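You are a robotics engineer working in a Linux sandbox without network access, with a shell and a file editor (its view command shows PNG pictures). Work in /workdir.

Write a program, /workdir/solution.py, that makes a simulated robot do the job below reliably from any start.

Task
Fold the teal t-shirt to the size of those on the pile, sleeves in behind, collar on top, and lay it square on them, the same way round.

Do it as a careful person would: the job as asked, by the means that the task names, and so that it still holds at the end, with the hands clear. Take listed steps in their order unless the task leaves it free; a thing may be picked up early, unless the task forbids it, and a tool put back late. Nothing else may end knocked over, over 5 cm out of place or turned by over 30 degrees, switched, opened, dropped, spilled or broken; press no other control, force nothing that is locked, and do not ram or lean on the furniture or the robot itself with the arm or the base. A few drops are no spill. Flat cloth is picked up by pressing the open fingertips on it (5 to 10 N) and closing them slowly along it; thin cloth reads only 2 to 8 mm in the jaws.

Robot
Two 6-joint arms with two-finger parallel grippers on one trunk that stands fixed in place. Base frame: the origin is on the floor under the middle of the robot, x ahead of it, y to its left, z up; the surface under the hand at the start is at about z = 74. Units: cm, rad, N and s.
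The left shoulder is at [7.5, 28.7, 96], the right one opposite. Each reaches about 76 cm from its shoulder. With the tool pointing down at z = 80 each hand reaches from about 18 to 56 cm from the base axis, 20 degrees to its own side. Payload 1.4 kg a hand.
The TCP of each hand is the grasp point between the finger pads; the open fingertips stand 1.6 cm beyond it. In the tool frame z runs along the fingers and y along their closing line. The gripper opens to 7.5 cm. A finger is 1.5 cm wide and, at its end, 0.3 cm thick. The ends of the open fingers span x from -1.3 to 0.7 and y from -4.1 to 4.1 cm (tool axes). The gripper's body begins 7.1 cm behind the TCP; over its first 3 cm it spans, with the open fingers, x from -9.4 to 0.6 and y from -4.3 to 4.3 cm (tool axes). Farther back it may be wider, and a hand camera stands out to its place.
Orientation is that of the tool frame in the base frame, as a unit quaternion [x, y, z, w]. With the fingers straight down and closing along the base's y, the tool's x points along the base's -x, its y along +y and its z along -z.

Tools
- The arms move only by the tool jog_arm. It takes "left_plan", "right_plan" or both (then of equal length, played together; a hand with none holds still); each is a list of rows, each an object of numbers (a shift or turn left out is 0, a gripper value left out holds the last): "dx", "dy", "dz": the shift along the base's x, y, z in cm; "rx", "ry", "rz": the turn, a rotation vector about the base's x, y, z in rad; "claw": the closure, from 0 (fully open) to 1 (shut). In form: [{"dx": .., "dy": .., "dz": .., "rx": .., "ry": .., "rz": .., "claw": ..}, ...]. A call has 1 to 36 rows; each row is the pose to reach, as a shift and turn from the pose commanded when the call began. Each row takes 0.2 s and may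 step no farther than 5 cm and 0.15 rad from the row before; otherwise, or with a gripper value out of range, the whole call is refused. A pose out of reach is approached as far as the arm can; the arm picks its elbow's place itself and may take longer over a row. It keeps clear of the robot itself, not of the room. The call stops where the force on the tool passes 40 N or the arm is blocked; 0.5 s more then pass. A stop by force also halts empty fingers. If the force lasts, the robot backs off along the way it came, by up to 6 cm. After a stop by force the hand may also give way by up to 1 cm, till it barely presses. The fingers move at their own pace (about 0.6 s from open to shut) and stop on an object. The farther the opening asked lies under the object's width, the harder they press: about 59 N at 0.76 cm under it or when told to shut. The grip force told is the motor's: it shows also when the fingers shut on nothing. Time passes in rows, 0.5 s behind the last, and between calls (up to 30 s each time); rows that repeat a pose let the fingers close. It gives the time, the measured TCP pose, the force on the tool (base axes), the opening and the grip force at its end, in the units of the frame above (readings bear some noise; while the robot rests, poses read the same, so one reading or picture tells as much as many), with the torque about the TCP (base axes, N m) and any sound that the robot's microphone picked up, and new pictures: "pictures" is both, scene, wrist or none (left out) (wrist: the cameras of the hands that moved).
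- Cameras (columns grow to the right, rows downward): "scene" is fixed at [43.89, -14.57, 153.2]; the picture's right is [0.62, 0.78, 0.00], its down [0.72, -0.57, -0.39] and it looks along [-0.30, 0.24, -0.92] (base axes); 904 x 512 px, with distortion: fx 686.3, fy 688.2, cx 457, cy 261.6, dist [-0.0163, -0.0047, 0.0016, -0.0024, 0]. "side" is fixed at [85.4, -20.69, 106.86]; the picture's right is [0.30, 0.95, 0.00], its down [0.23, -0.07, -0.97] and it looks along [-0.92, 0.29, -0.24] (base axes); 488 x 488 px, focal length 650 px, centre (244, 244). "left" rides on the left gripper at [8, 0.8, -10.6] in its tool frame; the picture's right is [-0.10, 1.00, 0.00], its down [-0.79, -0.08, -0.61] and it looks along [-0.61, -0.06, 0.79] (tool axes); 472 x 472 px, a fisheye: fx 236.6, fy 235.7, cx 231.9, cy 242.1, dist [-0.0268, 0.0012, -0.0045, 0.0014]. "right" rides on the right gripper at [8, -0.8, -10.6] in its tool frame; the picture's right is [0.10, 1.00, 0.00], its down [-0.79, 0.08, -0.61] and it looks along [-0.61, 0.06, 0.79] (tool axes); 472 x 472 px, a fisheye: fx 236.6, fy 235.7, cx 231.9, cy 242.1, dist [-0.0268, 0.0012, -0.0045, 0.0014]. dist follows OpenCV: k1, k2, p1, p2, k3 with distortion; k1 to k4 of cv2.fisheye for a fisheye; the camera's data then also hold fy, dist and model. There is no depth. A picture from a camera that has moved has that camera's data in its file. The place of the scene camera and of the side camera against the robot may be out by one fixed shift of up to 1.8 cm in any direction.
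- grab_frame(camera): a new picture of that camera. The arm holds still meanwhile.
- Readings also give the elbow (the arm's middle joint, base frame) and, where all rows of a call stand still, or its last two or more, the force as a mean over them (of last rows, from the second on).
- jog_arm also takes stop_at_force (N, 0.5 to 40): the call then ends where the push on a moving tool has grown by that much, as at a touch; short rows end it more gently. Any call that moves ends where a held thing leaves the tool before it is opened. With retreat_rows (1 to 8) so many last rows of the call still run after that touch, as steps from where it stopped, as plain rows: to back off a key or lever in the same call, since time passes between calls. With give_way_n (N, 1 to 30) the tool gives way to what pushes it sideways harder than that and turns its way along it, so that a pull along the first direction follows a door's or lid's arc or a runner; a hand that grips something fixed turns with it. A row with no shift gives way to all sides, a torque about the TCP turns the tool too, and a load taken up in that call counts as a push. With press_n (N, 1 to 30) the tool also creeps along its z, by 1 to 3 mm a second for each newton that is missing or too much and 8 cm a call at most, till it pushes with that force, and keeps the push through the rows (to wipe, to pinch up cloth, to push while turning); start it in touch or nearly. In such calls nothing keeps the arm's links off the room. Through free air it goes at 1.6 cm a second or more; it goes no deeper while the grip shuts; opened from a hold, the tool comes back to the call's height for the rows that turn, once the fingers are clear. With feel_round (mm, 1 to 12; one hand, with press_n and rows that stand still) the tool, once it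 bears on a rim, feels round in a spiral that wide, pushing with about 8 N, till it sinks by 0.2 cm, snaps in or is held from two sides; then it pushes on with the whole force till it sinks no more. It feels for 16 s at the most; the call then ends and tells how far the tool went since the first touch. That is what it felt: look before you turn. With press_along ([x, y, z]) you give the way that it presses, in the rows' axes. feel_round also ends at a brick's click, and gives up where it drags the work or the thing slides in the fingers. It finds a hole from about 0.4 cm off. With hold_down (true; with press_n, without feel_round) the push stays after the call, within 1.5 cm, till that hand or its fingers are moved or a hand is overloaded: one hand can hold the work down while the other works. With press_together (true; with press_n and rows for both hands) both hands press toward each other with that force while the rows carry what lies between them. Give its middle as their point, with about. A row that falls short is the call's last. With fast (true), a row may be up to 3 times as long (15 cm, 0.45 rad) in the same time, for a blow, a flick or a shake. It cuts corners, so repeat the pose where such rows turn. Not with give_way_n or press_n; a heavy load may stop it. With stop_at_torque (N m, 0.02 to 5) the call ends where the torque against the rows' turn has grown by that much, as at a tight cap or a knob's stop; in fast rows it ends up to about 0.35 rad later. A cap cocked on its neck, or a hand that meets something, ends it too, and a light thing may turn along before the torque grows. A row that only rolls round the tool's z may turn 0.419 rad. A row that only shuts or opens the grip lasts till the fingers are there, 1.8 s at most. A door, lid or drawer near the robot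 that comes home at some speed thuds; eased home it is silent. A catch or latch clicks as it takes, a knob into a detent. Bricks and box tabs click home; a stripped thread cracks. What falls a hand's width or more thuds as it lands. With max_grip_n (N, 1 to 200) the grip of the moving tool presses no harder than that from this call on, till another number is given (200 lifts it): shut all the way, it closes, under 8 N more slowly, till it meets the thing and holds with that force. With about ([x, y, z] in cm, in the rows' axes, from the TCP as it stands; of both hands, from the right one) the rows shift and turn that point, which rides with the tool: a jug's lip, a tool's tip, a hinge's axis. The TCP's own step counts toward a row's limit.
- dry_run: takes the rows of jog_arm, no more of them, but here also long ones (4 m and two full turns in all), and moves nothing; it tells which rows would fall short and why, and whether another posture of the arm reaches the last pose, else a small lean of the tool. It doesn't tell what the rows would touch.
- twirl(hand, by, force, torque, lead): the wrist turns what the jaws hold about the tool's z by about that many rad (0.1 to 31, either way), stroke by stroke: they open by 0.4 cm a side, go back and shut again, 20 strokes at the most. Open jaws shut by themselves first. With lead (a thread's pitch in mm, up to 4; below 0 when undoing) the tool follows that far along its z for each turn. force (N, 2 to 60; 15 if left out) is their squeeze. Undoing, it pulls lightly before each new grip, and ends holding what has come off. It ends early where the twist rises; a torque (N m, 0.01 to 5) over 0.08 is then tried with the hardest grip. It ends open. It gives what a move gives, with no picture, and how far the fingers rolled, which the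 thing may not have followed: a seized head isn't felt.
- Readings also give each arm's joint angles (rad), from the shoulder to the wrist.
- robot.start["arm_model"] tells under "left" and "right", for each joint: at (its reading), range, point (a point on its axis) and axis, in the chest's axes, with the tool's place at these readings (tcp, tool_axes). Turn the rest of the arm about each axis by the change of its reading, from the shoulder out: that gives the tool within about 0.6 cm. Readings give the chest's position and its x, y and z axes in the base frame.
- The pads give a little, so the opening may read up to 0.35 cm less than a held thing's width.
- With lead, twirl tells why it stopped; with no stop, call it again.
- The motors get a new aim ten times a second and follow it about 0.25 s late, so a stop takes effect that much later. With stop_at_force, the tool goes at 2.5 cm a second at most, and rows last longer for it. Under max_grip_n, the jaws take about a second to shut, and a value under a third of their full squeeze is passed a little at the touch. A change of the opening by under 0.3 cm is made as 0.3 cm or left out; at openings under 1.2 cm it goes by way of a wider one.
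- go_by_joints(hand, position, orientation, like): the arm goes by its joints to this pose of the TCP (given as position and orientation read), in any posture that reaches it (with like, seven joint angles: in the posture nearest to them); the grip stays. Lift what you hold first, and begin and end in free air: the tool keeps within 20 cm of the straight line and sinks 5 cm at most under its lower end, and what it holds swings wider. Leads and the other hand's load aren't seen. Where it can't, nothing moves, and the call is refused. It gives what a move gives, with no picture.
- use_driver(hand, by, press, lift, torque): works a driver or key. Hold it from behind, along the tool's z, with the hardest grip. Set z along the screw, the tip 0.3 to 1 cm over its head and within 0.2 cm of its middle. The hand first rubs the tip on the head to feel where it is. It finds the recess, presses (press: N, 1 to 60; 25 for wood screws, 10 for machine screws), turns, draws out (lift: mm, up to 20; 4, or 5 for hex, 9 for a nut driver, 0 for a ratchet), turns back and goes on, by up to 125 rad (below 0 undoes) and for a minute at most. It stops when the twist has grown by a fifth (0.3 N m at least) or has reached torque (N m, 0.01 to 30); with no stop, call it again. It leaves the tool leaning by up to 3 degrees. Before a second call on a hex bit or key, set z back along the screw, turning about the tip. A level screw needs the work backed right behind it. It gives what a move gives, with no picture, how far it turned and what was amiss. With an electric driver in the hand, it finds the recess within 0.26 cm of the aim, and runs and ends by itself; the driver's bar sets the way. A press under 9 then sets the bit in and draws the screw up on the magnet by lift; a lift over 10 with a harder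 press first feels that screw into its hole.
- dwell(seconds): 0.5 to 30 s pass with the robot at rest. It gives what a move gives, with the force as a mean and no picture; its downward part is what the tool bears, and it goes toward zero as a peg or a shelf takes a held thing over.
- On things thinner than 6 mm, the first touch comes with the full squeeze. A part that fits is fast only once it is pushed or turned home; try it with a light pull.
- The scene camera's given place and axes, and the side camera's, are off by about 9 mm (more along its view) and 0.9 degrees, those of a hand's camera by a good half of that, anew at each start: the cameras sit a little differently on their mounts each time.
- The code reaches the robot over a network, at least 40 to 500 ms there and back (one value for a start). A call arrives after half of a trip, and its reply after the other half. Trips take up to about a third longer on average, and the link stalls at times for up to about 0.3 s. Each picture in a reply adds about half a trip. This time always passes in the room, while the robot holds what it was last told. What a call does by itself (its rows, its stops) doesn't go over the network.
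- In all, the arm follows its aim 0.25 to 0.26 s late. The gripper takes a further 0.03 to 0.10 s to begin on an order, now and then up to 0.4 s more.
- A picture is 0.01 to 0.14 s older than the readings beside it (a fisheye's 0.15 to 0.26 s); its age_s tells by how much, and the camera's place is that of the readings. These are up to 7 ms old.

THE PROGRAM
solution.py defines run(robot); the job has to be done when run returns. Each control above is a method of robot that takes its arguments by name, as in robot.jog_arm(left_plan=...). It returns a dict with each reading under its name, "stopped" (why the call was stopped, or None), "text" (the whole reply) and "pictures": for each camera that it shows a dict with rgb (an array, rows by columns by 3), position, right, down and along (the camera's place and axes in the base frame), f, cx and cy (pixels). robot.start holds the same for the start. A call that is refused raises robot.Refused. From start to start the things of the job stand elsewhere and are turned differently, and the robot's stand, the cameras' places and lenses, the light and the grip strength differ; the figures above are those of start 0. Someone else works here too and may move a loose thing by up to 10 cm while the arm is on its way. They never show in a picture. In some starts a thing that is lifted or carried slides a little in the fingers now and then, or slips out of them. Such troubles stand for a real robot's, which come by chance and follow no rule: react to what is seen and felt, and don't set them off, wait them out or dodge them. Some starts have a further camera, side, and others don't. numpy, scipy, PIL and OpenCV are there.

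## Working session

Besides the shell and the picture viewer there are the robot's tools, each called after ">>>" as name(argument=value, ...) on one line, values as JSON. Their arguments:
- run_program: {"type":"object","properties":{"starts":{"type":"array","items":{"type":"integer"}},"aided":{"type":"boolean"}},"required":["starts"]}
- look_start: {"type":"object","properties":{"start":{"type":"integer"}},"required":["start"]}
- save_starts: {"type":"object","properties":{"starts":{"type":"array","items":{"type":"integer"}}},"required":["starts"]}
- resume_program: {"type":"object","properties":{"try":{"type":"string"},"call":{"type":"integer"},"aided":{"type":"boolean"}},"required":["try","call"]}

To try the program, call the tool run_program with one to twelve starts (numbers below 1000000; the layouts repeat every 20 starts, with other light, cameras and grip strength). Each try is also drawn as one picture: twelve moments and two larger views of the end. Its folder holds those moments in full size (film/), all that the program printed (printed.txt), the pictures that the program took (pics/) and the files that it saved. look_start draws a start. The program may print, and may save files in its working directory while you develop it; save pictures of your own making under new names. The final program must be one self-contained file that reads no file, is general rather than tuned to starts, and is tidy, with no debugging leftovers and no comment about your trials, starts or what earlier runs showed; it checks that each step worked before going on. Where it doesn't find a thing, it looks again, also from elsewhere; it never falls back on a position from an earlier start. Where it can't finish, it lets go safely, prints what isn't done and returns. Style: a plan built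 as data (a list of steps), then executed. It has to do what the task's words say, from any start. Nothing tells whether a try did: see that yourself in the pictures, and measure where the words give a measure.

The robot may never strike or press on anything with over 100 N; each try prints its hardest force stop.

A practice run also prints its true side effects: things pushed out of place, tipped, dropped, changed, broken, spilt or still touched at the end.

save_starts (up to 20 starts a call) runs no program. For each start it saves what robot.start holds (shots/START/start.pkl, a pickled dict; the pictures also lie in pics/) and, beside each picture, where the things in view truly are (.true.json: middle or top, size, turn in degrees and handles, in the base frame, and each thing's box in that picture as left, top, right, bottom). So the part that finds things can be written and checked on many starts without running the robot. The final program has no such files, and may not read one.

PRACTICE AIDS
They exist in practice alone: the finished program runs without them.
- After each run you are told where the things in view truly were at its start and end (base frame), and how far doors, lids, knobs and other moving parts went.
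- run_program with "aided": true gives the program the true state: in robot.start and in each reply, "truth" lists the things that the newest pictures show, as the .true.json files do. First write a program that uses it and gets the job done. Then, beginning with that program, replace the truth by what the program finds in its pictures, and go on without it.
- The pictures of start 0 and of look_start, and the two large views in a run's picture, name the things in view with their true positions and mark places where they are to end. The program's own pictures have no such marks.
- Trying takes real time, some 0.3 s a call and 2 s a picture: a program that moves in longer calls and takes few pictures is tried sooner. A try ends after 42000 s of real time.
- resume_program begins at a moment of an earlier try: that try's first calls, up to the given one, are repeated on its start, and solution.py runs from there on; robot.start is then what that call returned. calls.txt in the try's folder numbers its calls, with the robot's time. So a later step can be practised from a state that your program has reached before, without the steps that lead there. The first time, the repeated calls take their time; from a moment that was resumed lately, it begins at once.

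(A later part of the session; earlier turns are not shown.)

>>> run_program(starts=[3364,3389,3412,3435,3442,3476,3498,3500,3533,3559,3570,3587], aided=true)

```text
start 3364: the program ran to its end; ended at 137 s after 66 calls; force stops 0; side effects: tee pile was pushed out of place; picture: runs/024_start3364/film.png
truly, at the start (base frame, cm): teal t-shirt middle [39.6, -1.8, 75.2], its own corners (two of the hem, then the upper outer ends) [[47.1, 15.1, 75.1], [42.6, 12.4, 74.2], [54.1, 2.6, 74.8], [41.0, -11.5, 74.6]], the middle of its top edge [40.8, -19.5, 74.2], 47% lying open; folded yellow t-shirt middle [38.6, -40.8, 77.1], turned -78.0 degrees; folded white t-shirt middle [38.5, -39.9, 75.0], turned -80.0 degrees
truly, at the end (base frame, cm): teal t-shirt middle [34.8, -26.0, 79.7], its own corners (two of the hem, then the upper outer ends) [[41.2, -20.1, 78.8], [41.1, -30.7, 79.1], [34.6, -25.7, 78.6], [35.3, -24.8, 78.8]], the middle of its top edge [46.6, -24.5, 78.3], 31% lying open; folded yellow t-shirt middle [36.5, -24.9, 77.1], turned -85.0 degrees; folded white t-shirt middle [36.3, -24.3, 75.0], turned -86.0 degrees

start 3389: the program ran to its end; ended at 109 s after 60 calls; force stops 0; side effects: tee pile was pushed out of place; picture: runs/024_start3389/film.png
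truly, at the start (base frame, cm): teal t-shirt middle [42.6, 7.1, 75.2], its own corners (two of the hem, then the upper outer ends) [[46.1, 25.3, 75.1], [42.3, 21.6, 74.2], [55.7, 14.7, 74.8], [46.2, -2.0, 74.6]], the middle of its top edge [47.8, -9.9, 74.2], 47% lying open; folded yellow t-shirt middle [47.8, -35.4, 77.1], turned -77.0 degrees; folded white t-shirt middle [47.7, -34.5, 75.0], turned -79.0 degrees
truly, at the end (base frame, cm): teal t-shirt middle [42.6, -27.8, 79.7], its own corners (two of the hem, then the upper outer ends) [[46.7, -20.2, 79.5], [49.3, -29.3, 79.1], [42.1, -26.5, 78.6], [44.6, -26.7, 79.5]], the middle of its top edge [53.6, -23.1, 78.3], 30% lying open; folded yellow t-shirt middle [44.6, -26.4, 77.1], turned -66.0 degrees; folded white t-shirt middle [44.5, -26.9, 75.0], turned -68.0 degrees; wooden cruet stand middle [73.6, -29.0, 75.3], turned 90.0 degrees

start 3412: the program ran to its end; ended at 109 s after 63 calls; force stops 0; side effects: tee pile was pushed out of place; picture: runs/024_start3412/film.png
truly, at the start (base frame, cm): teal t-shirt middle [30.5, -2.2, 75.2], its own corners (two of the hem, then the upper outer ends) [[37.9, 14.8, 75.1], [33.4, 12.0, 74.2], [44.9, 2.4, 74.9], [32.0, -11.8, 74.6]], the middle of its top edge [31.9, -19.9, 74.2], 47% lying open; folded yellow t-shirt middle [38.1, -39.6, 77.1], turned -104.0 degrees; folded white t-shirt middle [38.0, -39.4, 75.0], turned -106.0 degrees; wooden cruet stand middle [68.6, -39.0, 75.3], turned 90.0 degrees
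truly, at the end (base frame, cm): teal t-shirt middle [39.1, -30.5, 79.4], its own corners (two of the hem, then the upper outer ends) [[45.4, -19.1, 80.0], [46.6, -35.9, 79.4], [43.2, -28.4, 79.0], [37.4, -29.1, 79.6]], the middle of its top edge [50.4, -30.3, 78.3], 32% lying open; folded yellow t-shirt middle [39.6, -28.7, 77.1], turned -80.0 degrees; folded white t-shirt middle [39.6, -27.6, 75.0], turned -83.0 degrees; wooden cruet stand middle [68.6, -39.0, 75.3], turned 90.0 degrees; bread basket middle [74.0, 29.0, 76.0], turned 90.0 degrees

start 3435: the program ran to its end; ended at 109 s after 56 calls; force stops 0; side effects: tee pile was pushed out of place; picture: runs/024_start3435/film.png
truly, at the start (base frame, cm): teal t-shirt middle [37.8, 2.6, 75.2], its own corners (two of the hem, then the upper outer ends) [[47.2, 18.6, 75.1], [42.4, 16.4, 74.2], [52.7, 5.3, 74.9], [38.1, -7.2, 74.6]], the middle of its top edge [37.0, -15.1, 74.2], 47% lying open; folded yellow t-shirt middle [40.2, -36.1, 77.1], turned -91.0 degrees; folded white t-shirt middle [40.0, -36.0, 75.0], turned -94.0 degrees
truly, at the end (base frame, cm): teal t-shirt middle [38.0, -29.3, 79.6], its own corners (two of the hem, then the upper outer ends) [[43.0, -22.5, 79.6], [44.5, -31.1, 79.0], [41.3, -25.2, 79.8], [40.0, -29.6, 79.2]], the middle of its top edge [49.6, -27.5, 78.3], 29% lying open; folded yellow t-shirt middle [40.0, -28.4, 77.1], turned -79.0 degrees; folded white t-shirt middle [40.0, -27.3, 75.0], turned -82.0 degrees

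start 3442: the program ran to its end; ended at 121 s after 61 calls; force stops 0; side effects: tee pile was pushed out of place; picture: runs/024_start3442/film.png
truly, at the start (base frame, cm): teal t-shirt middle [46.5, -1.5, 75.2], its own corners (two of the hem, then the upper outer ends) [[50.9, 16.5, 75.1], [46.9, 13.0, 74.2], [59.9, 5.4, 74.8], [49.7, -10.7, 74.6]], the middle of its top edge [50.9, -18.7, 74.2], 47% lying open; folded yellow t-shirt middle [42.2, -40.6, 77.1], turned -84.0 degrees; folded white t-shirt middle [42.2, -39.9, 75.0], turned -87.0 degrees
truly, at the end (base frame, cm): teal t-shirt middle [39.3, -28.4, 79.5], its own corners (two of the hem, then the upper outer ends) [[45.8, -22.3, 79.0], [47.2, -33.3, 79.0], [41.5, -26.3, 79.3], [40.8, -26.6, 80.2]], the middle of its top edge [50.2, -27.2, 78.3], 31% lying open; folded yellow t-shirt middle [40.6, -27.7, 77.1], turned -80.0 degrees; folded white t-shirt middle [40.6, -27.1, 75.0], turned -80.0 degrees

start 3476: the program ran to its end; ended at 88 s after 41 calls; force stops 1, the hardest at 40 N; side effects: none; picture: runs/024_start3476/film.png
truly, at the start (base frame, cm): teal t-shirt middle [31.4, 3.2, 75.2], its own corners (two of the hem, then the upper outer ends) [[38.2, 20.4, 75.1], [33.8, 17.5, 74.2], [45.7, 8.2, 74.8], [33.2, -6.4, 74.6]], the middle of its top edge [33.4, -14.4, 74.2], 47% lying open; folded yellow t-shirt middle [38.2, -41.2, 77.1], turned -76.0 degrees; folded white t-shirt middle [38.0, -40.3, 75.0], turned -78.0 degrees; wooden cruet stand middle [63.6, -34.0, 75.3], turned 90.0 degrees
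truly, at the end (base frame, cm): teal t-shirt middle [34.2, 1.9, 75.2], its own corners (two of the hem, then the upper outer ends) [[30.3, 9.5, 75.0], [38.2, 7.4, 74.9], [40.8, 6.7, 75.0], [31.1, 1.4, 74.5]], the middle of its top edge [35.7, 14.1, 74.2], 32% lying open; folded yellow t-shirt middle [38.2, -41.2, 77.1], turned -76.0 degrees; folded white t-shirt middle [38.0, -40.3, 75.0], turned -78.0 degrees; wooden cruet stand middle [63.6, -34.0, 75.3], turned 90.0 degrees
 row 3 (right hand): the force on the tool passed its limit at 40 N (the readings are from after the stop); the commanded pose is now the measured one

start 3498: the program ran to its end; ended at 121 s after 63 calls; force stops 0; side effects: tee pile was pushed out of place; picture: runs/024_start3498/film.png
truly, at the start (base frame, cm): teal t-shirt middle [46.9, 3.5, 75.2], its own corners (two of the hem, then the upper outer ends) [[50.9, 21.6, 75.1], [47.0, 18.0, 74.2], [60.2, 10.7, 74.8], [50.2, -5.7, 74.6]], the middle of its top edge [51.6, -13.6, 74.2], 47% lying open; folded yellow t-shirt middle [41.9, -34.5, 77.1], turned -84.0 degrees; folded white t-shirt middle [41.9, -33.8, 75.0], turned -86.0 degrees
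truly, at the end (base frame, cm): teal t-shirt middle [39.9, -30.5, 79.3], its own corners (two of the hem, then the upper outer ends) [[44.2, -24.0, 79.2], [47.6, -32.3, 79.2], [41.4, -23.9, 79.1], [41.9, -30.4, 79.1]], the middle of its top edge [51.7, -26.9, 78.3], 32% lying open; folded yellow t-shirt middle [41.0, -28.9, 77.1], turned -70.0 degrees; folded white t-shirt middle [40.8, -28.6, 75.0], turned -71.0 degrees

start 3500: the program ran to its end; ended at 134 s after 67 calls; force stops 0; side effects: tee pile was pushed out of place; picture: runs/024_start3500/film.png
truly, at the start (base frame, cm): teal t-shirt middle [39.4, 2.7, 75.2], its own corners (two of the hem, then the upper outer ends) [[42.2, 21.0, 75.1], [38.6, 17.2, 74.2], [52.2, 10.7, 74.9], [43.3, -6.2, 74.6]], the middle of its top edge [45.2, -14.0, 74.2], 47% lying open; folded yellow t-shirt middle [45.3, -38.8, 77.1], turned -102.0 degrees; folded white t-shirt middle [45.1, -38.8, 75.0], turned -104.0 degrees
truly, at the end (base frame, cm): teal t-shirt middle [40.7, -26.8, 79.5], its own corners (two of the hem, then the upper outer ends) [[45.3, -21.1, 78.8], [31.9, -26.2, 76.6], [41.5, -25.2, 78.2], [44.7, -28.2, 79.6]], the middle of its top edge [52.4, -21.4, 78.3], 30% lying open; folded yellow t-shirt middle [44.4, -26.4, 77.1], turned -65.0 degrees; folded white t-shirt middle [44.5, -26.6, 75.0], turned -70.0 degrees; wooden cruet stand middle [73.6, -34.0, 75.3], turned 90.0 degrees

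start 3533: the program ran to its end; ended at 112 s after 57 calls; force stops 0; side effects: tee pile was pushed out of place; picture: runs/024_start3533/film.png
truly, at the start (base frame, cm): teal t-shirt middle [47.9, -3.9, 75.2], its own corners (two of the hem, then the upper outer ends) [[57.4, 12.0, 75.1], [52.6, 9.8, 74.2], [62.8, -1.2, 74.9], [48.2, -13.7, 74.6]], the middle of its top edge [47.0, -21.6, 74.2], 47% lying open; folded yellow t-shirt middle [45.6, -40.3, 77.1], turned -91.0 degrees; folded white t-shirt middle [45.4, -40.1, 75.0], turned -93.0 degrees
truly, at the end (base frame, cm): teal t-shirt middle [41.2, -28.2, 79.8], its own corners (two of the hem, then the upper outer ends) [[46.0, -23.0, 79.2], [34.1, -23.7, 78.3], [45.6, -32.6, 78.3], [43.3, -28.1, 78.3]], the middle of its top edge [54.1, -26.6, 78.2], 31% lying open; folded yellow t-shirt middle [42.3, -28.6, 77.1], turned -68.0 degrees; folded white t-shirt middle [42.3, -28.9, 75.0], turned -70.0 degrees

start 3559: the program ran to its end; ended at 141 s after 63 calls; force stops 0; side effects: tee pile was pushed out of place; picture: runs/024_start3559/film.png
truly, at the start (base frame, cm): teal t-shirt middle [36.5, 5.4, 75.2], its own corners (two of the hem, then the upper outer ends) [[45.9, 21.4, 75.1], [41.1, 19.2, 74.2], [51.4, 8.2, 74.8], [36.9, -4.4, 74.6]], the middle of its top edge [35.7, -12.3, 74.2], 47% lying open; folded yellow t-shirt middle [40.2, -39.7, 77.1], turned -112.0 degrees; folded white t-shirt middle [40.0, -38.9, 75.0], turned -114.0 degrees
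truly, at the end (base frame, cm): teal t-shirt middle [40.2, -29.6, 79.4], its own corners (two of the hem, then the upper outer ends) [[45.1, -22.2, 79.1], [46.8, -31.1, 78.8], [41.7, -27.2, 78.6], [41.2, -27.0, 79.1]], the middle of its top edge [51.3, -25.5, 78.3], 33% lying open; folded yellow t-shirt middle [41.5, -28.0, 77.1], turned -71.0 degrees; folded white t-shirt middle [41.4, -27.7, 75.0], turned -75.0 degrees; wooden cruet stand middle [68.6, -34.0, 75.3], turned 90.0 degrees

start 3570: the program ran to its end; ended at 106 s after 58 calls; force stops 0; side effects: tee pile was pushed out of place; picture: runs/024_start3570/film.png
truly, at the start (base frame, cm): teal t-shirt middle [33.3, 0.1, 75.2], its own corners (two of the hem, then the upper outer ends) [[39.2, 17.7, 75.1], [34.9, 14.5, 74.2], [47.3, 5.9, 74.8], [35.7, -9.4, 74.6]], the middle of its top edge [36.2, -17.4, 74.2], 48% lying open; folded yellow t-shirt middle [45.3, -40.6, 77.1], turned -74.0 degrees; folded white t-shirt middle [45.2, -39.9, 75.0], turned -76.0 degrees
truly, at the end (base frame, cm): teal t-shirt middle [39.2, -29.7, 79.6], its own corners (two of the hem, then the upper outer ends) [[43.9, -21.6, 79.1], [46.6, -33.0, 79.0], [40.3, -30.8, 78.6], [40.8, -26.8, 80.3]], the middle of its top edge [49.0, -25.8, 78.3], 32% lying open; folded yellow t-shirt middle [40.9, -28.9, 77.1], turned -69.0 degrees; folded white t-shirt middle [40.9, -29.2, 75.0], turned -71.0 degrees

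start 3587: the program ran to its end; ended at 130 s after 62 calls; force stops 0; side effects: tee pile was pushed out of place; picture: runs/024_start3587/film.png
truly, at the start (base frame, cm): teal t-shirt middle [30.7, -2.2, 75.2], its own corners (two of the hem, then the upper outer ends) [[36.2, 15.5, 75.1], [32.0, 12.2, 74.2], [44.5, 3.9, 74.9], [33.3, -11.6, 74.6]], the middle of its top edge [34.0, -19.6, 74.2], 47% lying open; folded yellow t-shirt middle [32.5, -40.8, 77.1], turned -71.0 degrees; folded white t-shirt middle [32.3, -40.3, 75.0], turned -74.0 degrees; wooden cruet stand middle [63.6, -34.0, 75.3], turned 90.0 degrees
truly, at the end (base frame, cm): teal t-shirt middle [31.2, -24.0, 79.7], its own corners (two of the hem, then the upper outer ends) [[24.4, -30.8, 78.3], [36.3, -23.1, 78.6], [33.9, -32.0, 78.1], [34.7, -17.8, 78.9]], the middle of its top edge [42.2, -23.3, 80.8], 30% lying open; folded yellow t-shirt middle [33.7, -21.8, 77.1], turned -88.0 degrees; folded white t-shirt middle [33.5, -21.8, 75.0], turned -88.0 degrees; bread basket middle [69.0, 34.0, 76.0], turned 90.0 degrees
```

```bash
cd /workdir; ls; ls src dev; wc -l src/*.py dev/variants.py dev/harness.py; cat src/a_head.py src/b_view.py
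```

```text
__pycache__
dev
old
pics
runs
shots
solution.py
src
start0
view
dev:
build.sh
cm.pkl
cm.py
cm_data.py
cm_fit.pkl
cm_fit.py
collect.py
ct.py
ct2.py
ct3.py
e1.py
e2.py
e3.py
e4.py
e5.py
e6.py
e7.py
e8.py
fake.py
final.py
fit1.py
fit2.py
fit3.py
fit4.py
fit5.py
geo.py
harness.py
hp.py
kin.py
lg.sh
lib.py
load.py
looks.py
manh.py
maps.py
mont.py
notes.py
o1.py
o2.py
op.py
ov.py
probe.py
q1.py
q2.py
q3.py
q4.py
q5.py
q6.py
q7.py
q8.py
q9.py
r1.py
seq.py
spy.py
t1.py
t10.py
t2.py
t3.py
t4.py
t5.py
t6.py
t7.py
t8.py
t9.py
tile.py
u1.py
u2.py
u3.py
u4.py
u5.py
u6.py
variants.py
w1.py
w2.py
w3.py
w4.py
w5.py
x1.py
x2.py
x3.py
x4.py
x5.py
x6.py
y1.py
y2.py
y3.py
zp.py
zq.py
zr.py
zs.py
zt.py
zw.py

src:
a_head.py
b_view.py
c_arm.py
d_shape.py
e_job.py
   55 src/a_head.py
  143 src/b_view.py
  268 src/c_arm.py
  140 src/d_shape.py
  383 src/e_job.py
   40 dev/variants.py
   68 dev/harness.py
 1097 total
"""Fold the teal t-shirt and lay it on the pile.

Lengths are in cm in the robot's base frame, angles in degrees unless noted.
"""
import re
from typing import NamedTuple

import cv2
import numpy as np
from scipy.optimize import least_squares
from scipy.spatial import cKDTree
from scipy.spatial.transform import Rotation

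HANDS = ("left", "right")
TABLE = 74.0                # height of the table top
OPEN = 7.5                  # widest opening of a gripper
TIP = 1.6                   # the fingertips stand this far beyond the TCP


class Trouble(Exception):
    """A step did not work."""


class OutOfReach(Trouble):
    """An arm cannot get there."""


def unit(vector):
    return np.asarray(vector, float) / np.linalg.norm(vector)


def at(xy, z):
    return np.array([xy[0], xy[1], z], float)


def bearing(vector):
    return float(np.degrees(np.arctan2(vector[1], vector[0])))


def wrap(angle):
    return (angle + 180) % 360 - 180


def toward(angle):
    return np.array([np.cos(np.radians(angle)), np.sin(np.radians(angle))])


def turn_matrix(vector):
    return cv2.Rodrigues(np.asarray(vector, float))[0]


def turn_vector(matrix):
    return Rotation.from_matrix(matrix).as_rotvec()


# ------------------------------------------------------------------ cameras

MAP_ORIGIN = np.array([8.0, -66.0])     # the table as a picture from above:
MAP_SIZE = (300, 460)                   # columns run along x, rows along y
MAP_SCALE = 4.0                         # pixels per cm
MAP_XY = MAP_ORIGIN + np.stack(np.meshgrid(*map(np.arange, MAP_SIZE)), -1) / MAP_SCALE


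def tealness(rgb):
    """Over 1 on the teal shirt."""
    red, green, blue = np.moveaxis(rgb.astype(np.float32), -1, 0)
    return np.where(blue < 1.35 * green + 5, (green - red) / (green + red + 30) / 0.085, 0)


def yellowness(rgb):
    """Over 1 on the top shirt of the pile, but not on its print."""
    red, green, blue = np.moveaxis(rgb.astype(np.float32), -1, 0)
    return np.where((red > 0.9 * green) & (green > 0.64 * red), (green - blue) / (green + blue + 40) / 0.22, 0)


class View:
    """A picture of a hand's fisheye camera, with the tool's pose as it was read."""

    def __init__(self, picture, tcp, tool, opening):
        self.rgb = np.asarray(picture["rgb"])
        self.focal = np.array([picture["f"], picture.get("fy", picture["f"])])
        self.centre = np.array([picture["cx"], picture["cy"]])
        self.dist = np.asarray(picture["dist"], float)
        self.axes = np.array([picture[name] for name in ("right", "down", "along")], float)
        self.place = np.array(picture["position"], float)
        self.tcp, self.tool, self.opening = tcp, tool, opening
        self.edges, self.lengths = self.room_edges()

    def stretch(self, angle):
        return 1 + sum(k * angle ** (2 * i + 2) for i, k in enumerate(self.dist[:4]))

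    def pixels(self, points):
        local = (points - self.place) @ self.axes.T
        radius = np.hypot(local[..., 0], local[..., 1]) + 1e-9
        angle = np.minimum(np.arctan2(radius, local[..., 2]), 1.4)
        return self.centre + self.focal * local[..., :2] * (angle * self.stretch(angle) / radius)[..., None]

    def rays(self, pixels):
        flat = (pixels - self.centre) / self.focal
        radius = np.linalg.norm(flat, axis=-1, keepdims=True) + 1e-9
        angle = radius
        for _ in range(5):
            angle = radius / self.stretch(angle)
        return np.concatenate([flat / radius * np.sin(angle), np.cos(angle)], -1) @ self.axes

    def clear(self, rays, margin=0.35):
        """Which rays lie in the picture's circle and pass by the hand's own gripper."""
        local, eye = rays @ self.tool, (self.place - self.tcp) @ self.tool
        reach = eye[0] / np.maximum(-local[..., 0], 1e-3)
        side, depth = np.abs(eye[1] + reach * local[..., 1]), eye[2] + reach * local[..., 2]
        shut = (OPEN - self.opening) / 2
        outer = np.interp(depth, [-9.0, -8.8, -6.5, -4.8, -0.5, 2.3], [1.8, 4.2, 6.6, 6.6, 4.9, 4.2])
        inner = np.interp(depth, [-5.9, -5.7, 0.0, 2.3], [-9.0, 2.5, 3.4, 3.9])
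        hidden = ((depth < 2.3 + margin) & (side > inner - shut - margin)
                  & (side < outer - shut * (depth > -6.5) + margin))
        return ~hidden & (rays @ self.axes[2] > np.cos(1.06))

    def fingertip(self, guess):
        """The pixel of the dark finger's point near a guessed pixel."""
        column, row = np.round(guess).astype(int)
        patch = cv2.GaussianBlur(self.rgb[row - 26:row + 40, column - 26:column + 27, 1], (0, 0), 0.6)
        patch = cv2.resize(patch, None, fx=3, fy=3, interpolation=cv2.INTER_CUBIC).astype(float)
        dark, light = np.percentile(patch[-30:], 15), np.percentile(patch[:90], 30)
        count, labels = cv2.connectedComponents((patch <= dark + 0.4 * abs(light - dark)).astype(np.uint8))
        rows, columns = np.nonzero(labels == 1 + np.bincount(labels[-1], minlength=count)[1:].argmax())
        point = [columns[rows < rows.min() + 6].mean(), rows.min()]
        return np.array([column - 26, row - 26]) + (np.array(point) - 1) / 3

    def mount(self):
        """The camera's place in the tool frame, from where it sees the open fingertips; or None."""
        half = self.opening / 2 + 0.15
        tips = self.tcp + np.array([[0.65, -half, TIP], [0.65, half, TIP]]) @ self.tool.T
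        rays = self.rays(np.array([self.fingertip(guess) for guess in self.pixels(tips)]))
        across = [np.eye(3) - np.outer(ray, ray) for ray in rays]
        place = np.linalg.solve(across[0] + across[1], across[0] @ tips[0] + across[1] @ tips[1])
        if np.linalg.norm(across[0] @ (tips[0] - place)) > 0.09 or np.linalg.norm(place - self.place) > 2.2:
            return None
        return (place - self.tcp) @ self.tool

    def room_edges(self):
        """Rays to both ends of the straight edges that belong to neither gripper nor shirts."""
        grey = cv2.GaussianBlur(cv2.cvtColor(self.rgb, cv2.COLOR_RGB2GRAY).astype(np.float32), (0, 0), 0.9)
        found = cv2.createLineSegmentDetector(cv2.LSD_REFINE_STD, 1.0).detect(np.uint8(np.sqrt(grey * 255)))[0]
        ends = np.zeros((0, 2, 2)) if found is None else found.reshape(-1, 2, 2).astype(float)
        length = np.linalg.norm(ends[:, 0] - ends[:, 1], axis=1)
        middle = ends.mean(1)
        cloth = cv2.dilate(np.uint8(tealness(cv2.blur(self.rgb, (5, 5))) > 2), np.ones((15, 15)))
        column, row = np.clip(middle.astype(int), 0, np.array(grey.shape[::-1]) - 1).T
        keep = (length > 9) & self.clear(self.rays(middle), 1.2) & (cloth[row, column] == 0)
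        return self.rays(ends[keep]), length[keep]

    def tilt(self, guess, spread):
        """The turn (a rotation vector) that makes the room's edges run along the base's axes.

        It is sought within about `spread` degrees of the guess. Also gives how well it is known.
        """
        normals = np.cross(self.edges[:, 0], self.edges[:, 1])
        normals /= np.linalg.norm(normals, axis=1, keepdims=True)
        middles = self.edges.sum(1) / np.linalg.norm(self.edges.sum(1), axis=1, keepdims=True)
        lever = np.sqrt(np.maximum(1 - middles ** 2, 0.05))
        noise = (np.radians(0.25) + 0.25 / self.lengths)[:, None]
        prior = np.radians(spread) ** -2

        steps = np.radians(spread) * np.linspace(-2.1, 2.1, 13)
        trials = np.stack(np.meshgrid(steps, steps, steps), -1).reshape(-1, 3)
        miss = np.abs(normals @ Rotation.from_rotvec(guess + trials).as_matrix().transpose(0, 2, 1)) / lever
        votes = np.exp(-(miss.min(2) / (noise[:, 0] + np.radians(0.8))) ** 2) @ self.lengths
        turn = guess + trials[np.argmax((votes + 1) * (1 - 0.02 * prior * (trials ** 2).sum(1)))]

        for slack in np.radians([1.0, 0.7, 0.5, 0.3, 0.15, 0, 0, 0]):
            turned = normals @ turn_matrix(turn).T
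            miss = turned / lever
            weight = (noise + slack) ** -2 / (1 + (miss / (1.5 * (noise + slack))) ** 2) ** 2
            weight *= np.abs(miss) == np.abs(miss).min(1, keepdims=True)
            hessian, slope = prior * np.eye(3), prior * (turn - guess)
            for axis in range(3):
                rate = np.cross(turned, np.eye(3)[axis]) / lever[:, [axis]]
                hessian += (rate * weight[:, [axis]]).T @ rate
                slope += rate.T @ (weight[:, axis] * miss[:, axis])
            turn = turn - np.linalg.solve(hessian, slope)
        return turn, np.sqrt(np.diag(np.linalg.inv(hessian)))

    def put_right(self, shift, turn, mount):
        """Shift and turn the tool's pose as read, and set the camera on its true mount."""
        self.tcp = self.tcp + shift
        self.tool, self.axes = turn_matrix(turn) @ self.tool, self.axes @ turn_matrix(turn).T
        self.place = self.tcp + self.tool @ mount

    def from_above(self, height):
        """The map's colours as if all lay at this height, and which of its pixels are in sight."""
        points = np.dstack([MAP_XY, np.full(MAP_XY.shape[:2], height)])
        pixels = self.pixels(points).astype(np.float32)
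        rays = (points - self.place) / np.linalg.norm(points - self.place, axis=-1, keepdims=True)
        inside = (pixels > 1).all(-1) & (pixels < np.array(self.rgb.shape[1::-1]) - 2).all(-1)
        colours = cv2.remap(self.rgb, pixels[..., 0], pixels[..., 1], cv2.INTER_LINEAR)
        return colours, inside & self.clear(rays)
```

```bash
cd /workdir; cat src/c_arm.py
```

```text
# ------------------------------------------------------------------ arms

class Goal(NamedTuple):
    """Where the point between the fingertips is to be, and what the hand does there."""
    tip: np.ndarray
    tool: np.ndarray
    opening: float
    push: float = 0.0       # N, downward

    def moved(self, shift, **changes):
        return self._replace(tip=self.tip + shift, **changes)


def pointing(yaw, lean=0.0, heading=None):
    """The tool's axes. At yaw 0 the fingers close along y; they lean out toward the heading."""
    hinge = at(toward((yaw if heading is None else heading) - 90), 0)
    return turn_matrix(np.radians(lean) * hinge) @ turn_matrix([0, 0, np.radians(yaw)]) @ np.diag([-1.0, 1, -1])


def between(first, second, part):
    turn = turn_matrix(part * turn_vector(second.tool @ first.tool.T))
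    return Goal(first.tip + part * (second.tip - first.tip), turn @ first.tool,
                second.opening, first.push + part * (second.push - first.push))


class Arm:
    """One arm: its kinematics, its joints' friction and what its camera tells of its readings' errors."""

    JOINTS = [0, 1, 3, 4, 5, 6]
    LAG_UP = np.array([0.005, 0.021, 0.014, 0.027, 0.019, 0.02])     # rad that a joint trails its aim
    LAG_DOWN = np.array([0.005, 0.030, 0.021, 0.027, 0.019, 0.02])
    STIFFNESS = np.array([8000, 8000, 8000, 1000, 1000, 1000])       # N cm / rad
    BENT = 1.05                                                      # rad; a straighter elbow is not accurate
    OFF_JOINTS = [0, 3, 4, 5]                                        # whose readings may be off
    ERROR_SPREAD = np.radians([0.4, 3.0, 1.5, 2.5, 0.5, 0.5])        # of these, and of the camera's tilt
    DROOP = 0.04                                                     # rad that the wrist gives under a level tool

    def __init__(self, name, start):
        self.name = name
        model = {key: np.array(value, float) for key, value in start["arm_model"][name].items()}
        chest, axes = np.array(start["chest position"], float), np.array(start["chest axes"], float)
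        self.zero, self.limits = model["at"][self.JOINTS], model["range"][self.JOINTS] + [0.012, -0.012]
        self.limits[2, 0] = 0.36                                     # never a straight elbow
        self.points = chest + model["point"][self.JOINTS] @ axes
        self.axes = np.array([unit(axis) for axis in model["axis"][self.JOINTS] @ axes])
        self.home = chest + model["tcp"] @ axes, Rotation.from_matrix((model["tool_axes"] @ axes).T).as_matrix()
        self.mounts, self.tilts, self.errors, self.zeroed = [], [], np.zeros(6), np.zeros((3, 6))
        self.ahead = self.solve(Goal(at(self.points[0] + [30, 0, 0], TABLE + 10), pointing(0), 0), self.zero)[0]
        self.zeroed = self.forward(self.ahead)[2]
        self.read(start)
        self.rest()

    def read(self, reply):
        self.tcp = np.array(reply[self.name + "_position"], float)
        self.tool = Rotation.from_quat(reply[self.name + "_orientation"]).as_matrix()
        self.opening = float(reply[self.name + "_grip_width"])
        self.joints = np.array(reply[self.name + "_joint angles"], float)[self.JOINTS]

    def rest(self):
        """Take it that the arm aims at where it stands."""
        self.aim, self.lag = (self.tcp, self.tool), np.zeros(6)
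        self.goal = Goal(*self.truly(self.joints)[:2], 0.0 if self.opening < 1 else self.opening)

    def forward(self, joints):
        """The TCP, the tool's axes, and how both go with each joint."""
        turn, shift, points, axes = np.eye(3), np.zeros(3), [], []
        for point, axis, angle in zip(self.points, self.axes, joints - self.zero):
            points.append(turn @ point + shift)
            axes.append(turn @ axis)
            turn = turn @ turn_matrix(axis * angle)
            shift = points[-1] - turn @ point
        tcp = turn @ self.home[0] + shift
        return tcp, turn @ self.home[1], np.cross(axes, tcp - points).T, np.array(axes).T

    def truly(self, joints):
        """As forward, but for the fingertips and with the errors of the readings put right.

        The wrist's errors turn the tool; they also shift it, except where the arm points straight ahead.
        """
        tcp, tool, moves, turns = self.forward(joints)
        lean = tool[:2, 2] @ unit((tcp - self.points[0])[:2])
        tcp = tcp + (moves - self.zeroed)[:, 3:] @ self.errors[1:4] + moves[:, 3] * self.DROOP * lean
        tool = turn_matrix(turns[:, self.OFF_JOINTS] @ self.errors[:4]) @ tool
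        return tcp + TIP * tool[:, 2], tool, moves, turns

    def solve(self, goal, joints):
        """The joint readings at which the hand is truly at the goal, and by how many cm and degrees it misses."""
        low, high = self.limits[:, 0] + self.LAG_DOWN, self.limits[:, 1] - self.LAG_UP
        for _ in range(40):
            tip, tool, moves, turns = self.truly(joints)
            miss = np.r_[goal.tip - tip, 5 * turn_vector(goal.tool @ tool.T)]
            rates = np.vstack([moves, 5 * turns])
            step = np.linalg.solve(rates.T @ rates + 0.3 * np.eye(6), rates.T @ miss)
            rates[:, ((joints <= low) & (step < 0)) | ((joints >= high) & (step > 0))] = 0
            step = np.linalg.solve(rates.T @ rates + 0.3 * np.eye(6), rates.T @ miss)
            joints = np.clip(joints + step * min(1, 0.3 / (np.abs(step).max() + 1e-9)), low, high)
            if np.abs(step).max() < 3e-4:
                break
        return joints, np.linalg.norm(miss[:3]), np.degrees(np.linalg.norm(miss[3:]) / 5)

    def reachable(self, goal):
        joints, miss, twist = self.solve(goal, self.ahead)
        if miss > 0.2 or twist > 1.5 or joints[2] < 0.7 * self.BENT:
            raise OutOfReach(f"the {self.name} hand cannot reach {np.round(goal.tip)}")
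        return goal

    def upright(self, tip, yaw, opening, lean=0):
        """A goal with level fingertips, turned and leaning no more than it takes to reach the place."""
        out = bearing(tip - self.points[0])
        way = np.sign((out - yaw + 180) % 360 - 180)
        for more, turn in sorted(((more, turn) for more in range(0, 41 - lean, 4) for turn in range(0, 41, 10)),
                                 key=lambda pair: pair[0] + 0.8 * pair[1]):
            goal = Goal(tip, pointing(yaw + way * turn, lean + more), opening)
            joints, miss, twist = self.solve(goal, self.ahead)
            if miss < 0.2 and twist < 1.5 and joints[2] > self.BENT:
                return goal
        raise OutOfReach(f"the {self.name} hand cannot reach {np.round(tip)}")

    def leaning(self, tip, yaw, least=0, most=45, heading=None):
        """A goal for shut fingers, leaning (out from the shoulder) no more than it takes to reach the place."""
        out, joints = bearing(tip - self.points[0]) if heading is None else heading, self.ahead
        for lean in range(int(least), most + 1, 5):
            goal = Goal(tip, pointing(yaw, lean, out), 0.0)
            joints, miss, twist = self.solve(goal, joints)
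            if miss < 0.2 and twist < 1.5 and joints[2] > self.BENT - lean / 130:
                return goal
        raise OutOfReach(f"the {self.name} hand cannot reach {np.round(tip)}")

    def aims(self, goals):
        """The poses to command, so that the soft, sticking joints bring the hand through these goals.

        Also gives by how much the joints trail their aim at the end.
        """
        joints, moved, lag, result = self.joints, self.joints, self.lag, []
        for goal in goals:
            joints = self.solve(goal, joints)[0]
            going = np.abs(joints - moved) > 0.003
            lag = np.where(going, np.where(joints > moved, self.LAG_UP, -self.LAG_DOWN), lag)
            moved = np.where(going, joints, moved)
            press = -goal.push * self.forward(joints)[2][2] / self.STIFFNESS
            result.append((*self.forward(np.clip(joints + lag + press, *self.limits.T))[:2], goal.opening))
        return result, lag

    def plan(self, aims):
        """Aims as the rows of a call."""
        return [dict(zip(("dx", "dy", "dz", "rx", "ry", "rz", "claw"), map(float, (
            *(tcp - self.aim[0]), *turn_vector(tool @ self.aim[1].T), np.clip(1 - opening / OPEN, 0, 1)))))
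            for tcp, tool, opening in aims]

    def view(self, picture, strict=False):
        """The picture with its true pose; it also improves what is known of the arm's errors.

        If strict, gives None where the room's edges do not agree with the pose.
        """
        view = View(picture, self.tcp, self.tool, self.opening)
        mount = view.mount() if self.opening > 3 else None
        if mount is not None:
            self.mounts.append(mount)
        _, tool, _, turns = self.forward(self.joints)
        rates = np.c_[turns[:, self.OFF_JOINTS], tool[:, :2]]
        tilt, doubt = view.tilt(np.zeros(3), 3.5)
        if strict and len(self.tilts) > 1 and (np.abs(tilt - rates @ self.errors) > np.radians(1.6) + 2 * doubt).any():
            return None
        self.tilts.append((rates, tilt, doubt))
        design, seen, doubt = (np.concatenate(part) for part in zip(*self.tilts))
        doubt = np.radians(0.3) + 2 * doubt
        for tolerance in (99, 3, 1.5, 1.5):
            weight = doubt ** -2 / (1 + ((design @ self.errors - seen) / (tolerance * doubt)) ** 2)
            self.errors = np.linalg.solve((design.T * weight) @ design + np.diag(self.ERROR_SPREAD ** -2),
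                                          (design.T * weight) @ seen)
        mount = np.median(self.mounts, 0) if self.mounts else (view.place - view.tcp) @ view.tool
        tip, true_tool = self.truly(self.joints)[:2]
        shift = tip - TIP * true_tool[:, 2] - self.forward(self.joints)[0]
        view.put_right(shift, view.tilt(rates @ self.errors, 0.3)[0], mount)
        return view


class Hands:
    """Moves both arms along paths of goals."""

    def __init__(self, robot):
        self.robot = robot
        self.arms = {name: Arm(name, robot.start) for name in HANDS}

    def __getitem__(self, name):
        return self.arms[name]

    def in_steps(self, paths, last, step, turn):
        """The paths from these goals on, the hands in step, by about so many cm and rad at a time."""
        fine, last = {name: [] for name in paths}, dict(last)
        for goals in zip(*paths.values()):
            count = max(max(np.linalg.norm(goal.tip - last[name].tip) / step,
                            np.linalg.norm(turn_vector(goal.tool @ last[name].tool.T)) / turn, 1)
                        for name, goal in zip(paths, goals))
            count = int(np.ceil(count - 0.05))
            for name, goal in zip(paths, goals):
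                fine[name] += [between(last[name], goal, (i + 1) / count) for i in range(count)]
                last[name] = goal
        return fine

    def move(self, paths, step=3.5, wait=0):
        """Go through the goals of each path, by about `step` cm a row."""
        fine = self.in_steps(paths, {name: self[name].goal for name in paths}, step, 0.115)
        aims, lags = zip(*(self[name].aims(goals + goals[-1:] * wait) for name, goals in fine.items()))
        rows, short = [dict(zip(paths, row)) for row in zip(*aims)], 0
        while rows:
            rows = self.in_rows(rows)
            done, gap = self.jog(rows[:36])
            rows, short = rows[done:], short + (gap > 0)
            if gap > 3 or short > 5:
                raise OutOfReach("a move fell short")
        for (name, goals), lag in zip(paths.items(), lags):
            self[name].goal, self[name].lag = goals[-1], lag

    def in_rows(self, aims):
        """The rows of (TCP, tool, opening) for each hand, with no step longer than the robot takes."""
        last, rows = {name: self[name].aim for name in aims[0]}, []
        for row in aims:
            steps = {name: (tcp - last[name][0], turn_vector(tool @ last[name][1].T), opening)
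                     for name, (tcp, tool, opening) in row.items()}
            count = 1 + int(max(max(np.linalg.norm(shift) / 4.95, np.linalg.norm(turn) / 0.147)
                                for shift, turn, _ in steps.values()))
            for part in np.arange(1, count + 1) / count:
                rows.append({name: (last[name][0] + part * shift, turn_matrix(part * turn) @ last[name][1], opening)
                             for name, (shift, turn, opening) in steps.items()})
            last = row
        return rows

    def jog(self, rows):
        """One call. Gives how many rows it took, and by how many cm the last of them fell short."""
        reply = self.robot.jog_arm(**{name + "_plan": self[name].plan([row[name] for row in rows]) for name in rows[0]})
        short = [(int(row), float(gap) + 0.01) for row, gap in re.findall(r"\(row (\d+):.*?short by ([\d.]+) cm", reply["text"])]
        if short:
            note("short", text=[line for line in reply["text"].splitlines() if "approached" in line])
        for name, arm in self.arms.items():
            arm.read(reply)
            if name in rows[0]:
                arm.aim = rows[-1][name][:2]
                if short or reply["stopped"]:
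                    arm.rest()
        if reply["stopped"]:
            raise Trouble(f"a move was stopped: {reply['stopped']}")
        return max(short, default=(len(rows), 0))

    def can_do(self, paths):
        """Whether the arms can go through these goals without meeting each other or the body."""
        fine = self.in_steps(paths, {name: goals[0] for name, goals in paths.items()}, 6.5, 0.4)
        aims = {name: self[name].aims(goals)[0] for name, goals in fine.items()}
        for first in range(0, min(map(len, aims.values())), 36):
            text = self.robot.dry_run(**{name + "_plan": self[name].plan(aims[name][first:first + 36])
                                         for name in paths})["text"]
            note("dry", text=text[:400])
            if "fall short" in text:
                return False
        return True

    def view(self, name):
        """A picture of that hand's camera, taken when the wrist has come to rest."""
        for strict in (True, True, False):
            view = self[name].view(self.robot.grab_frame(camera=name)["pictures"][name], strict)
            if view:
                return view
            note("retake")
            reply = self.robot.dwell(seconds=0.5)
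            for arm in self.arms.values():
                arm.read(reply)
```

```bash
cd /workdir; cat src/d_shape.py
```

```text
# ------------------------------------------------------------------ shapes

COLLAR = [0, 1.5, 3, 4.85, 6, 7.5], [1.35, 1.25, 0.9, 0, 0.65, 1.15]    # its outline: out from the middle, back


class Frame(NamedTuple):
    """Flat coordinates on a garment: s runs along the angle, t to the right of it."""
    origin: np.ndarray
    angle: float

    def axes(self):
        return np.array([toward(self.angle), toward(self.angle - 90)])

    def point(self, s, t):
        return self.origin + np.array([s, t]) @ self.axes()

    def local(self, points):
        return (points - self.origin) @ self.axes().T


class Outline:
    """A patch on the map."""

    def __init__(self, contour, mask, seen):
        self.mask = cv2.drawContours(np.zeros(seen.shape, np.uint8), [contour], 0, 1, -1) > 0
        holes = cv2.findContours(np.uint8(self.mask & (mask == 0)), cv2.RETR_EXTERNAL, cv2.CHAIN_APPROX_NONE)[0]
        hole = max(holes, key=cv2.contourArea, default=np.zeros((0, 1, 2), np.int32))
        self.print = MAP_ORIGIN + hole[:, 0] / MAP_SCALE
        self.points = MAP_ORIGIN + contour[:, 0] / MAP_SCALE
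        self.area = self.mask.sum() / MAP_SCALE ** 2
        self.centre = MAP_XY[self.mask].mean(0)
        cut_off = cv2.dilate(np.uint8(~seen), np.ones((5, 5)), borderValue=1)[contour[:, 0, 1], contour[:, 0, 0]] > 0
        self.hidden = cut_off.mean()
        self.edge = self.points[~cut_off]

    @classmethod
    def all_of(cls, mask, seen):
        """The patches of the mask, the largest first."""
        mask = cv2.morphologyEx(np.uint8(mask & seen), cv2.MORPH_OPEN, np.ones((3, 3)))
        contours = cv2.findContours(mask, cv2.RETR_EXTERNAL, cv2.CHAIN_APPROX_NONE)[0]
        return [cls(contour, mask, seen) for contour in sorted(contours, key=cv2.contourArea, reverse=True)
                if cv2.contourArea(contour) > 20 * MAP_SCALE ** 2]

    def hull_sides(self):
        """The straight sides of the convex hull, as pairs of ends, anticlockwise."""
        hull = cv2.approxPolyDP(cv2.convexHull(np.float32(self.points)), 0.45, True)[:, 0].astype(float)
        return list(zip(hull, np.roll(hull, -1, 0)))

    def box(self, angle):
        """The rectangle of the outline, turned about by the angle: its middle as a frame, its length and width."""
        best = None
        for trial in angle + np.arange(-44, 45, 1.0):
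            local = Frame(self.centre, trial).local(self.points)
            low, high = np.percentile(local, [4, 96], axis=0)
            misfit = np.minimum(np.abs(np.c_[local - low, local - high]).min(1), 1.5).mean()
            if best is None or misfit < best[0]:
                best = misfit, Frame(Frame(self.centre, trial).point(*(low + high) / 2), trial), *(high - low)
        return best[1:]


def corner(local, s, t):
    """The point that lies farthest in the direction (s, t)."""
    return local[np.argmax(local @ [s, t])]


def fit_line(points, angle):
    """A frame along the line through most of the points, pointing about along the angle."""
    dx, dy, x, y = cv2.fitLine(np.float32(points), cv2.DIST_HUBER, 0.2, 0.01, 0.01)[:, 0]
    return Frame(np.array([x, y], float), angle + (bearing([dx, dy]) - angle + 90) % 180 - 90)


def collar_frame(outline, guess):
    """The guessed frame, shifted so that it starts between the collar's two points."""
    local = guess.local(outline.points)
    local = local[local[:, 0] < local[np.abs(local[:, 1]) < 6, 0].min() + 5]
    fits = []
    for t in np.arange(-4, 4.1, 0.25):
        near = local[np.abs(local[:, 1] - t) < COLLAR[0][-1]]
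        gaps = near[:, 0] - np.interp(np.abs(near[:, 1] - t), *COLLAR)
        fits.append((np.minimum(np.abs(gaps - np.median(gaps)), 0.8).mean() + 0.01 * abs(t), np.median(gaps), t))
    return Frame(guess.point(*min(fits)[1:]), guess.angle)


def free_depth(colours, seen, shirt):
    """From which x to which x the table is clear in front of the robot."""
    colours = cv2.blur(colours, (3, 3)).astype(float) + 4
    tint, light = np.log(colours[..., 0] / colours[..., 2]), colours[..., 1]
    near = cv2.dilate(np.uint8(shirt.mask), np.ones((9, 9))) > 0
    ring = (cv2.dilate(np.uint8(shirt.mask), np.ones((33, 33))) > 0) & ~near & seen
    bare = (np.abs(tint - np.median(tint[ring]) - 0.1) < 0.42) & (light > 0.3 * np.median(light[ring]))
    band = seen & (np.abs(MAP_XY[..., 1]) < 17)
    taken = ((~bare & ~near & band).sum(0) > 0.3 * band.sum(0)) | (band.sum(0) < 40)
    xs = MAP_XY[0, :, 0]
    return (xs[taken & (xs < shirt.centre[0])].max(initial=xs[0]),
            xs[taken & (xs > shirt.centre[0])].min(initial=xs[-1]))


def find_shirt(colours, seen, farthest):
    patches = Outline.all_of((tealness(colours) > 1) & (MAP_XY[..., 0] < farthest + 3.5), seen)
    return patches[0] if patches and patches[0].area > 150 else None


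def find_pile(colours, seen):
    """The yellow patch that is a rectangle and bears a print."""
    for patch in Outline.all_of(yellowness(colours) > 1, seen):
        if 250 < patch.area < 500 and patch.area > 0.85 * np.prod(cv2.minAreaRect(np.float32(patch.points))[1]):
            if print_on(patch, colours) is not None:
                return patch
    return None


def print_on(patch, colours):
    """The middle of the orange print on a yellow patch, or None."""
    redness = (colours[..., 0] + 1.0) / (colours[..., 1] + 1.0)
    spots = Outline.all_of(patch.mask & (redness > 1.13 * np.median(redness[patch.mask])), patch.mask)
    return spots[0].centre if spots else None


def slip_of(view, outline, spot, height):
    """By how much a hand above the spot is truly off from where it is taken to be, against the outline.

    Also gives the share of the edges near the spot that do not agree with the outline.
    """
    colours, seen = view.from_above(height)
    edge = np.concatenate([patch.edge for patch in Outline.all_of(tealness(colours) > 1, seen)] + [np.zeros((0, 2))])
    edge = edge[np.linalg.norm(edge - spot[:2], axis=1) < 16][::2]
    if len(edge) < 15:
        return np.zeros(3), 1.0
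    known, rays = cKDTree(np.r_[outline.points, outline.print]), (edge - view.place[:2]) / (view.place[2] - spot[2])
    weights = np.exp(-(np.linalg.norm(edge - spot[:2], axis=1) / 12) ** 2)

    def gaps(slip):
        return known.query(edge + slip[:2] + rays * slip[2])[0]

    trials = [np.array([x, y, 0.0]) for x in range(-5, 6) for y in range(-5, 6)]
    guess = min(trials, key=lambda slip: np.minimum(gaps(slip), 1.5) @ weights + 0.2 * np.linalg.norm(slip))
    slip = least_squares(lambda slip: np.r_[weights * gaps(slip), slip * [0.15, 0.15, 0.5]], guess + 0.05,
                         bounds=([-6, -6, -1.5], [6, 6, 1.5]), loss="soft_l1", f_scale=0.25).x
    return slip, float((gaps(slip) > 1.0) @ weights / weights.sum())
```

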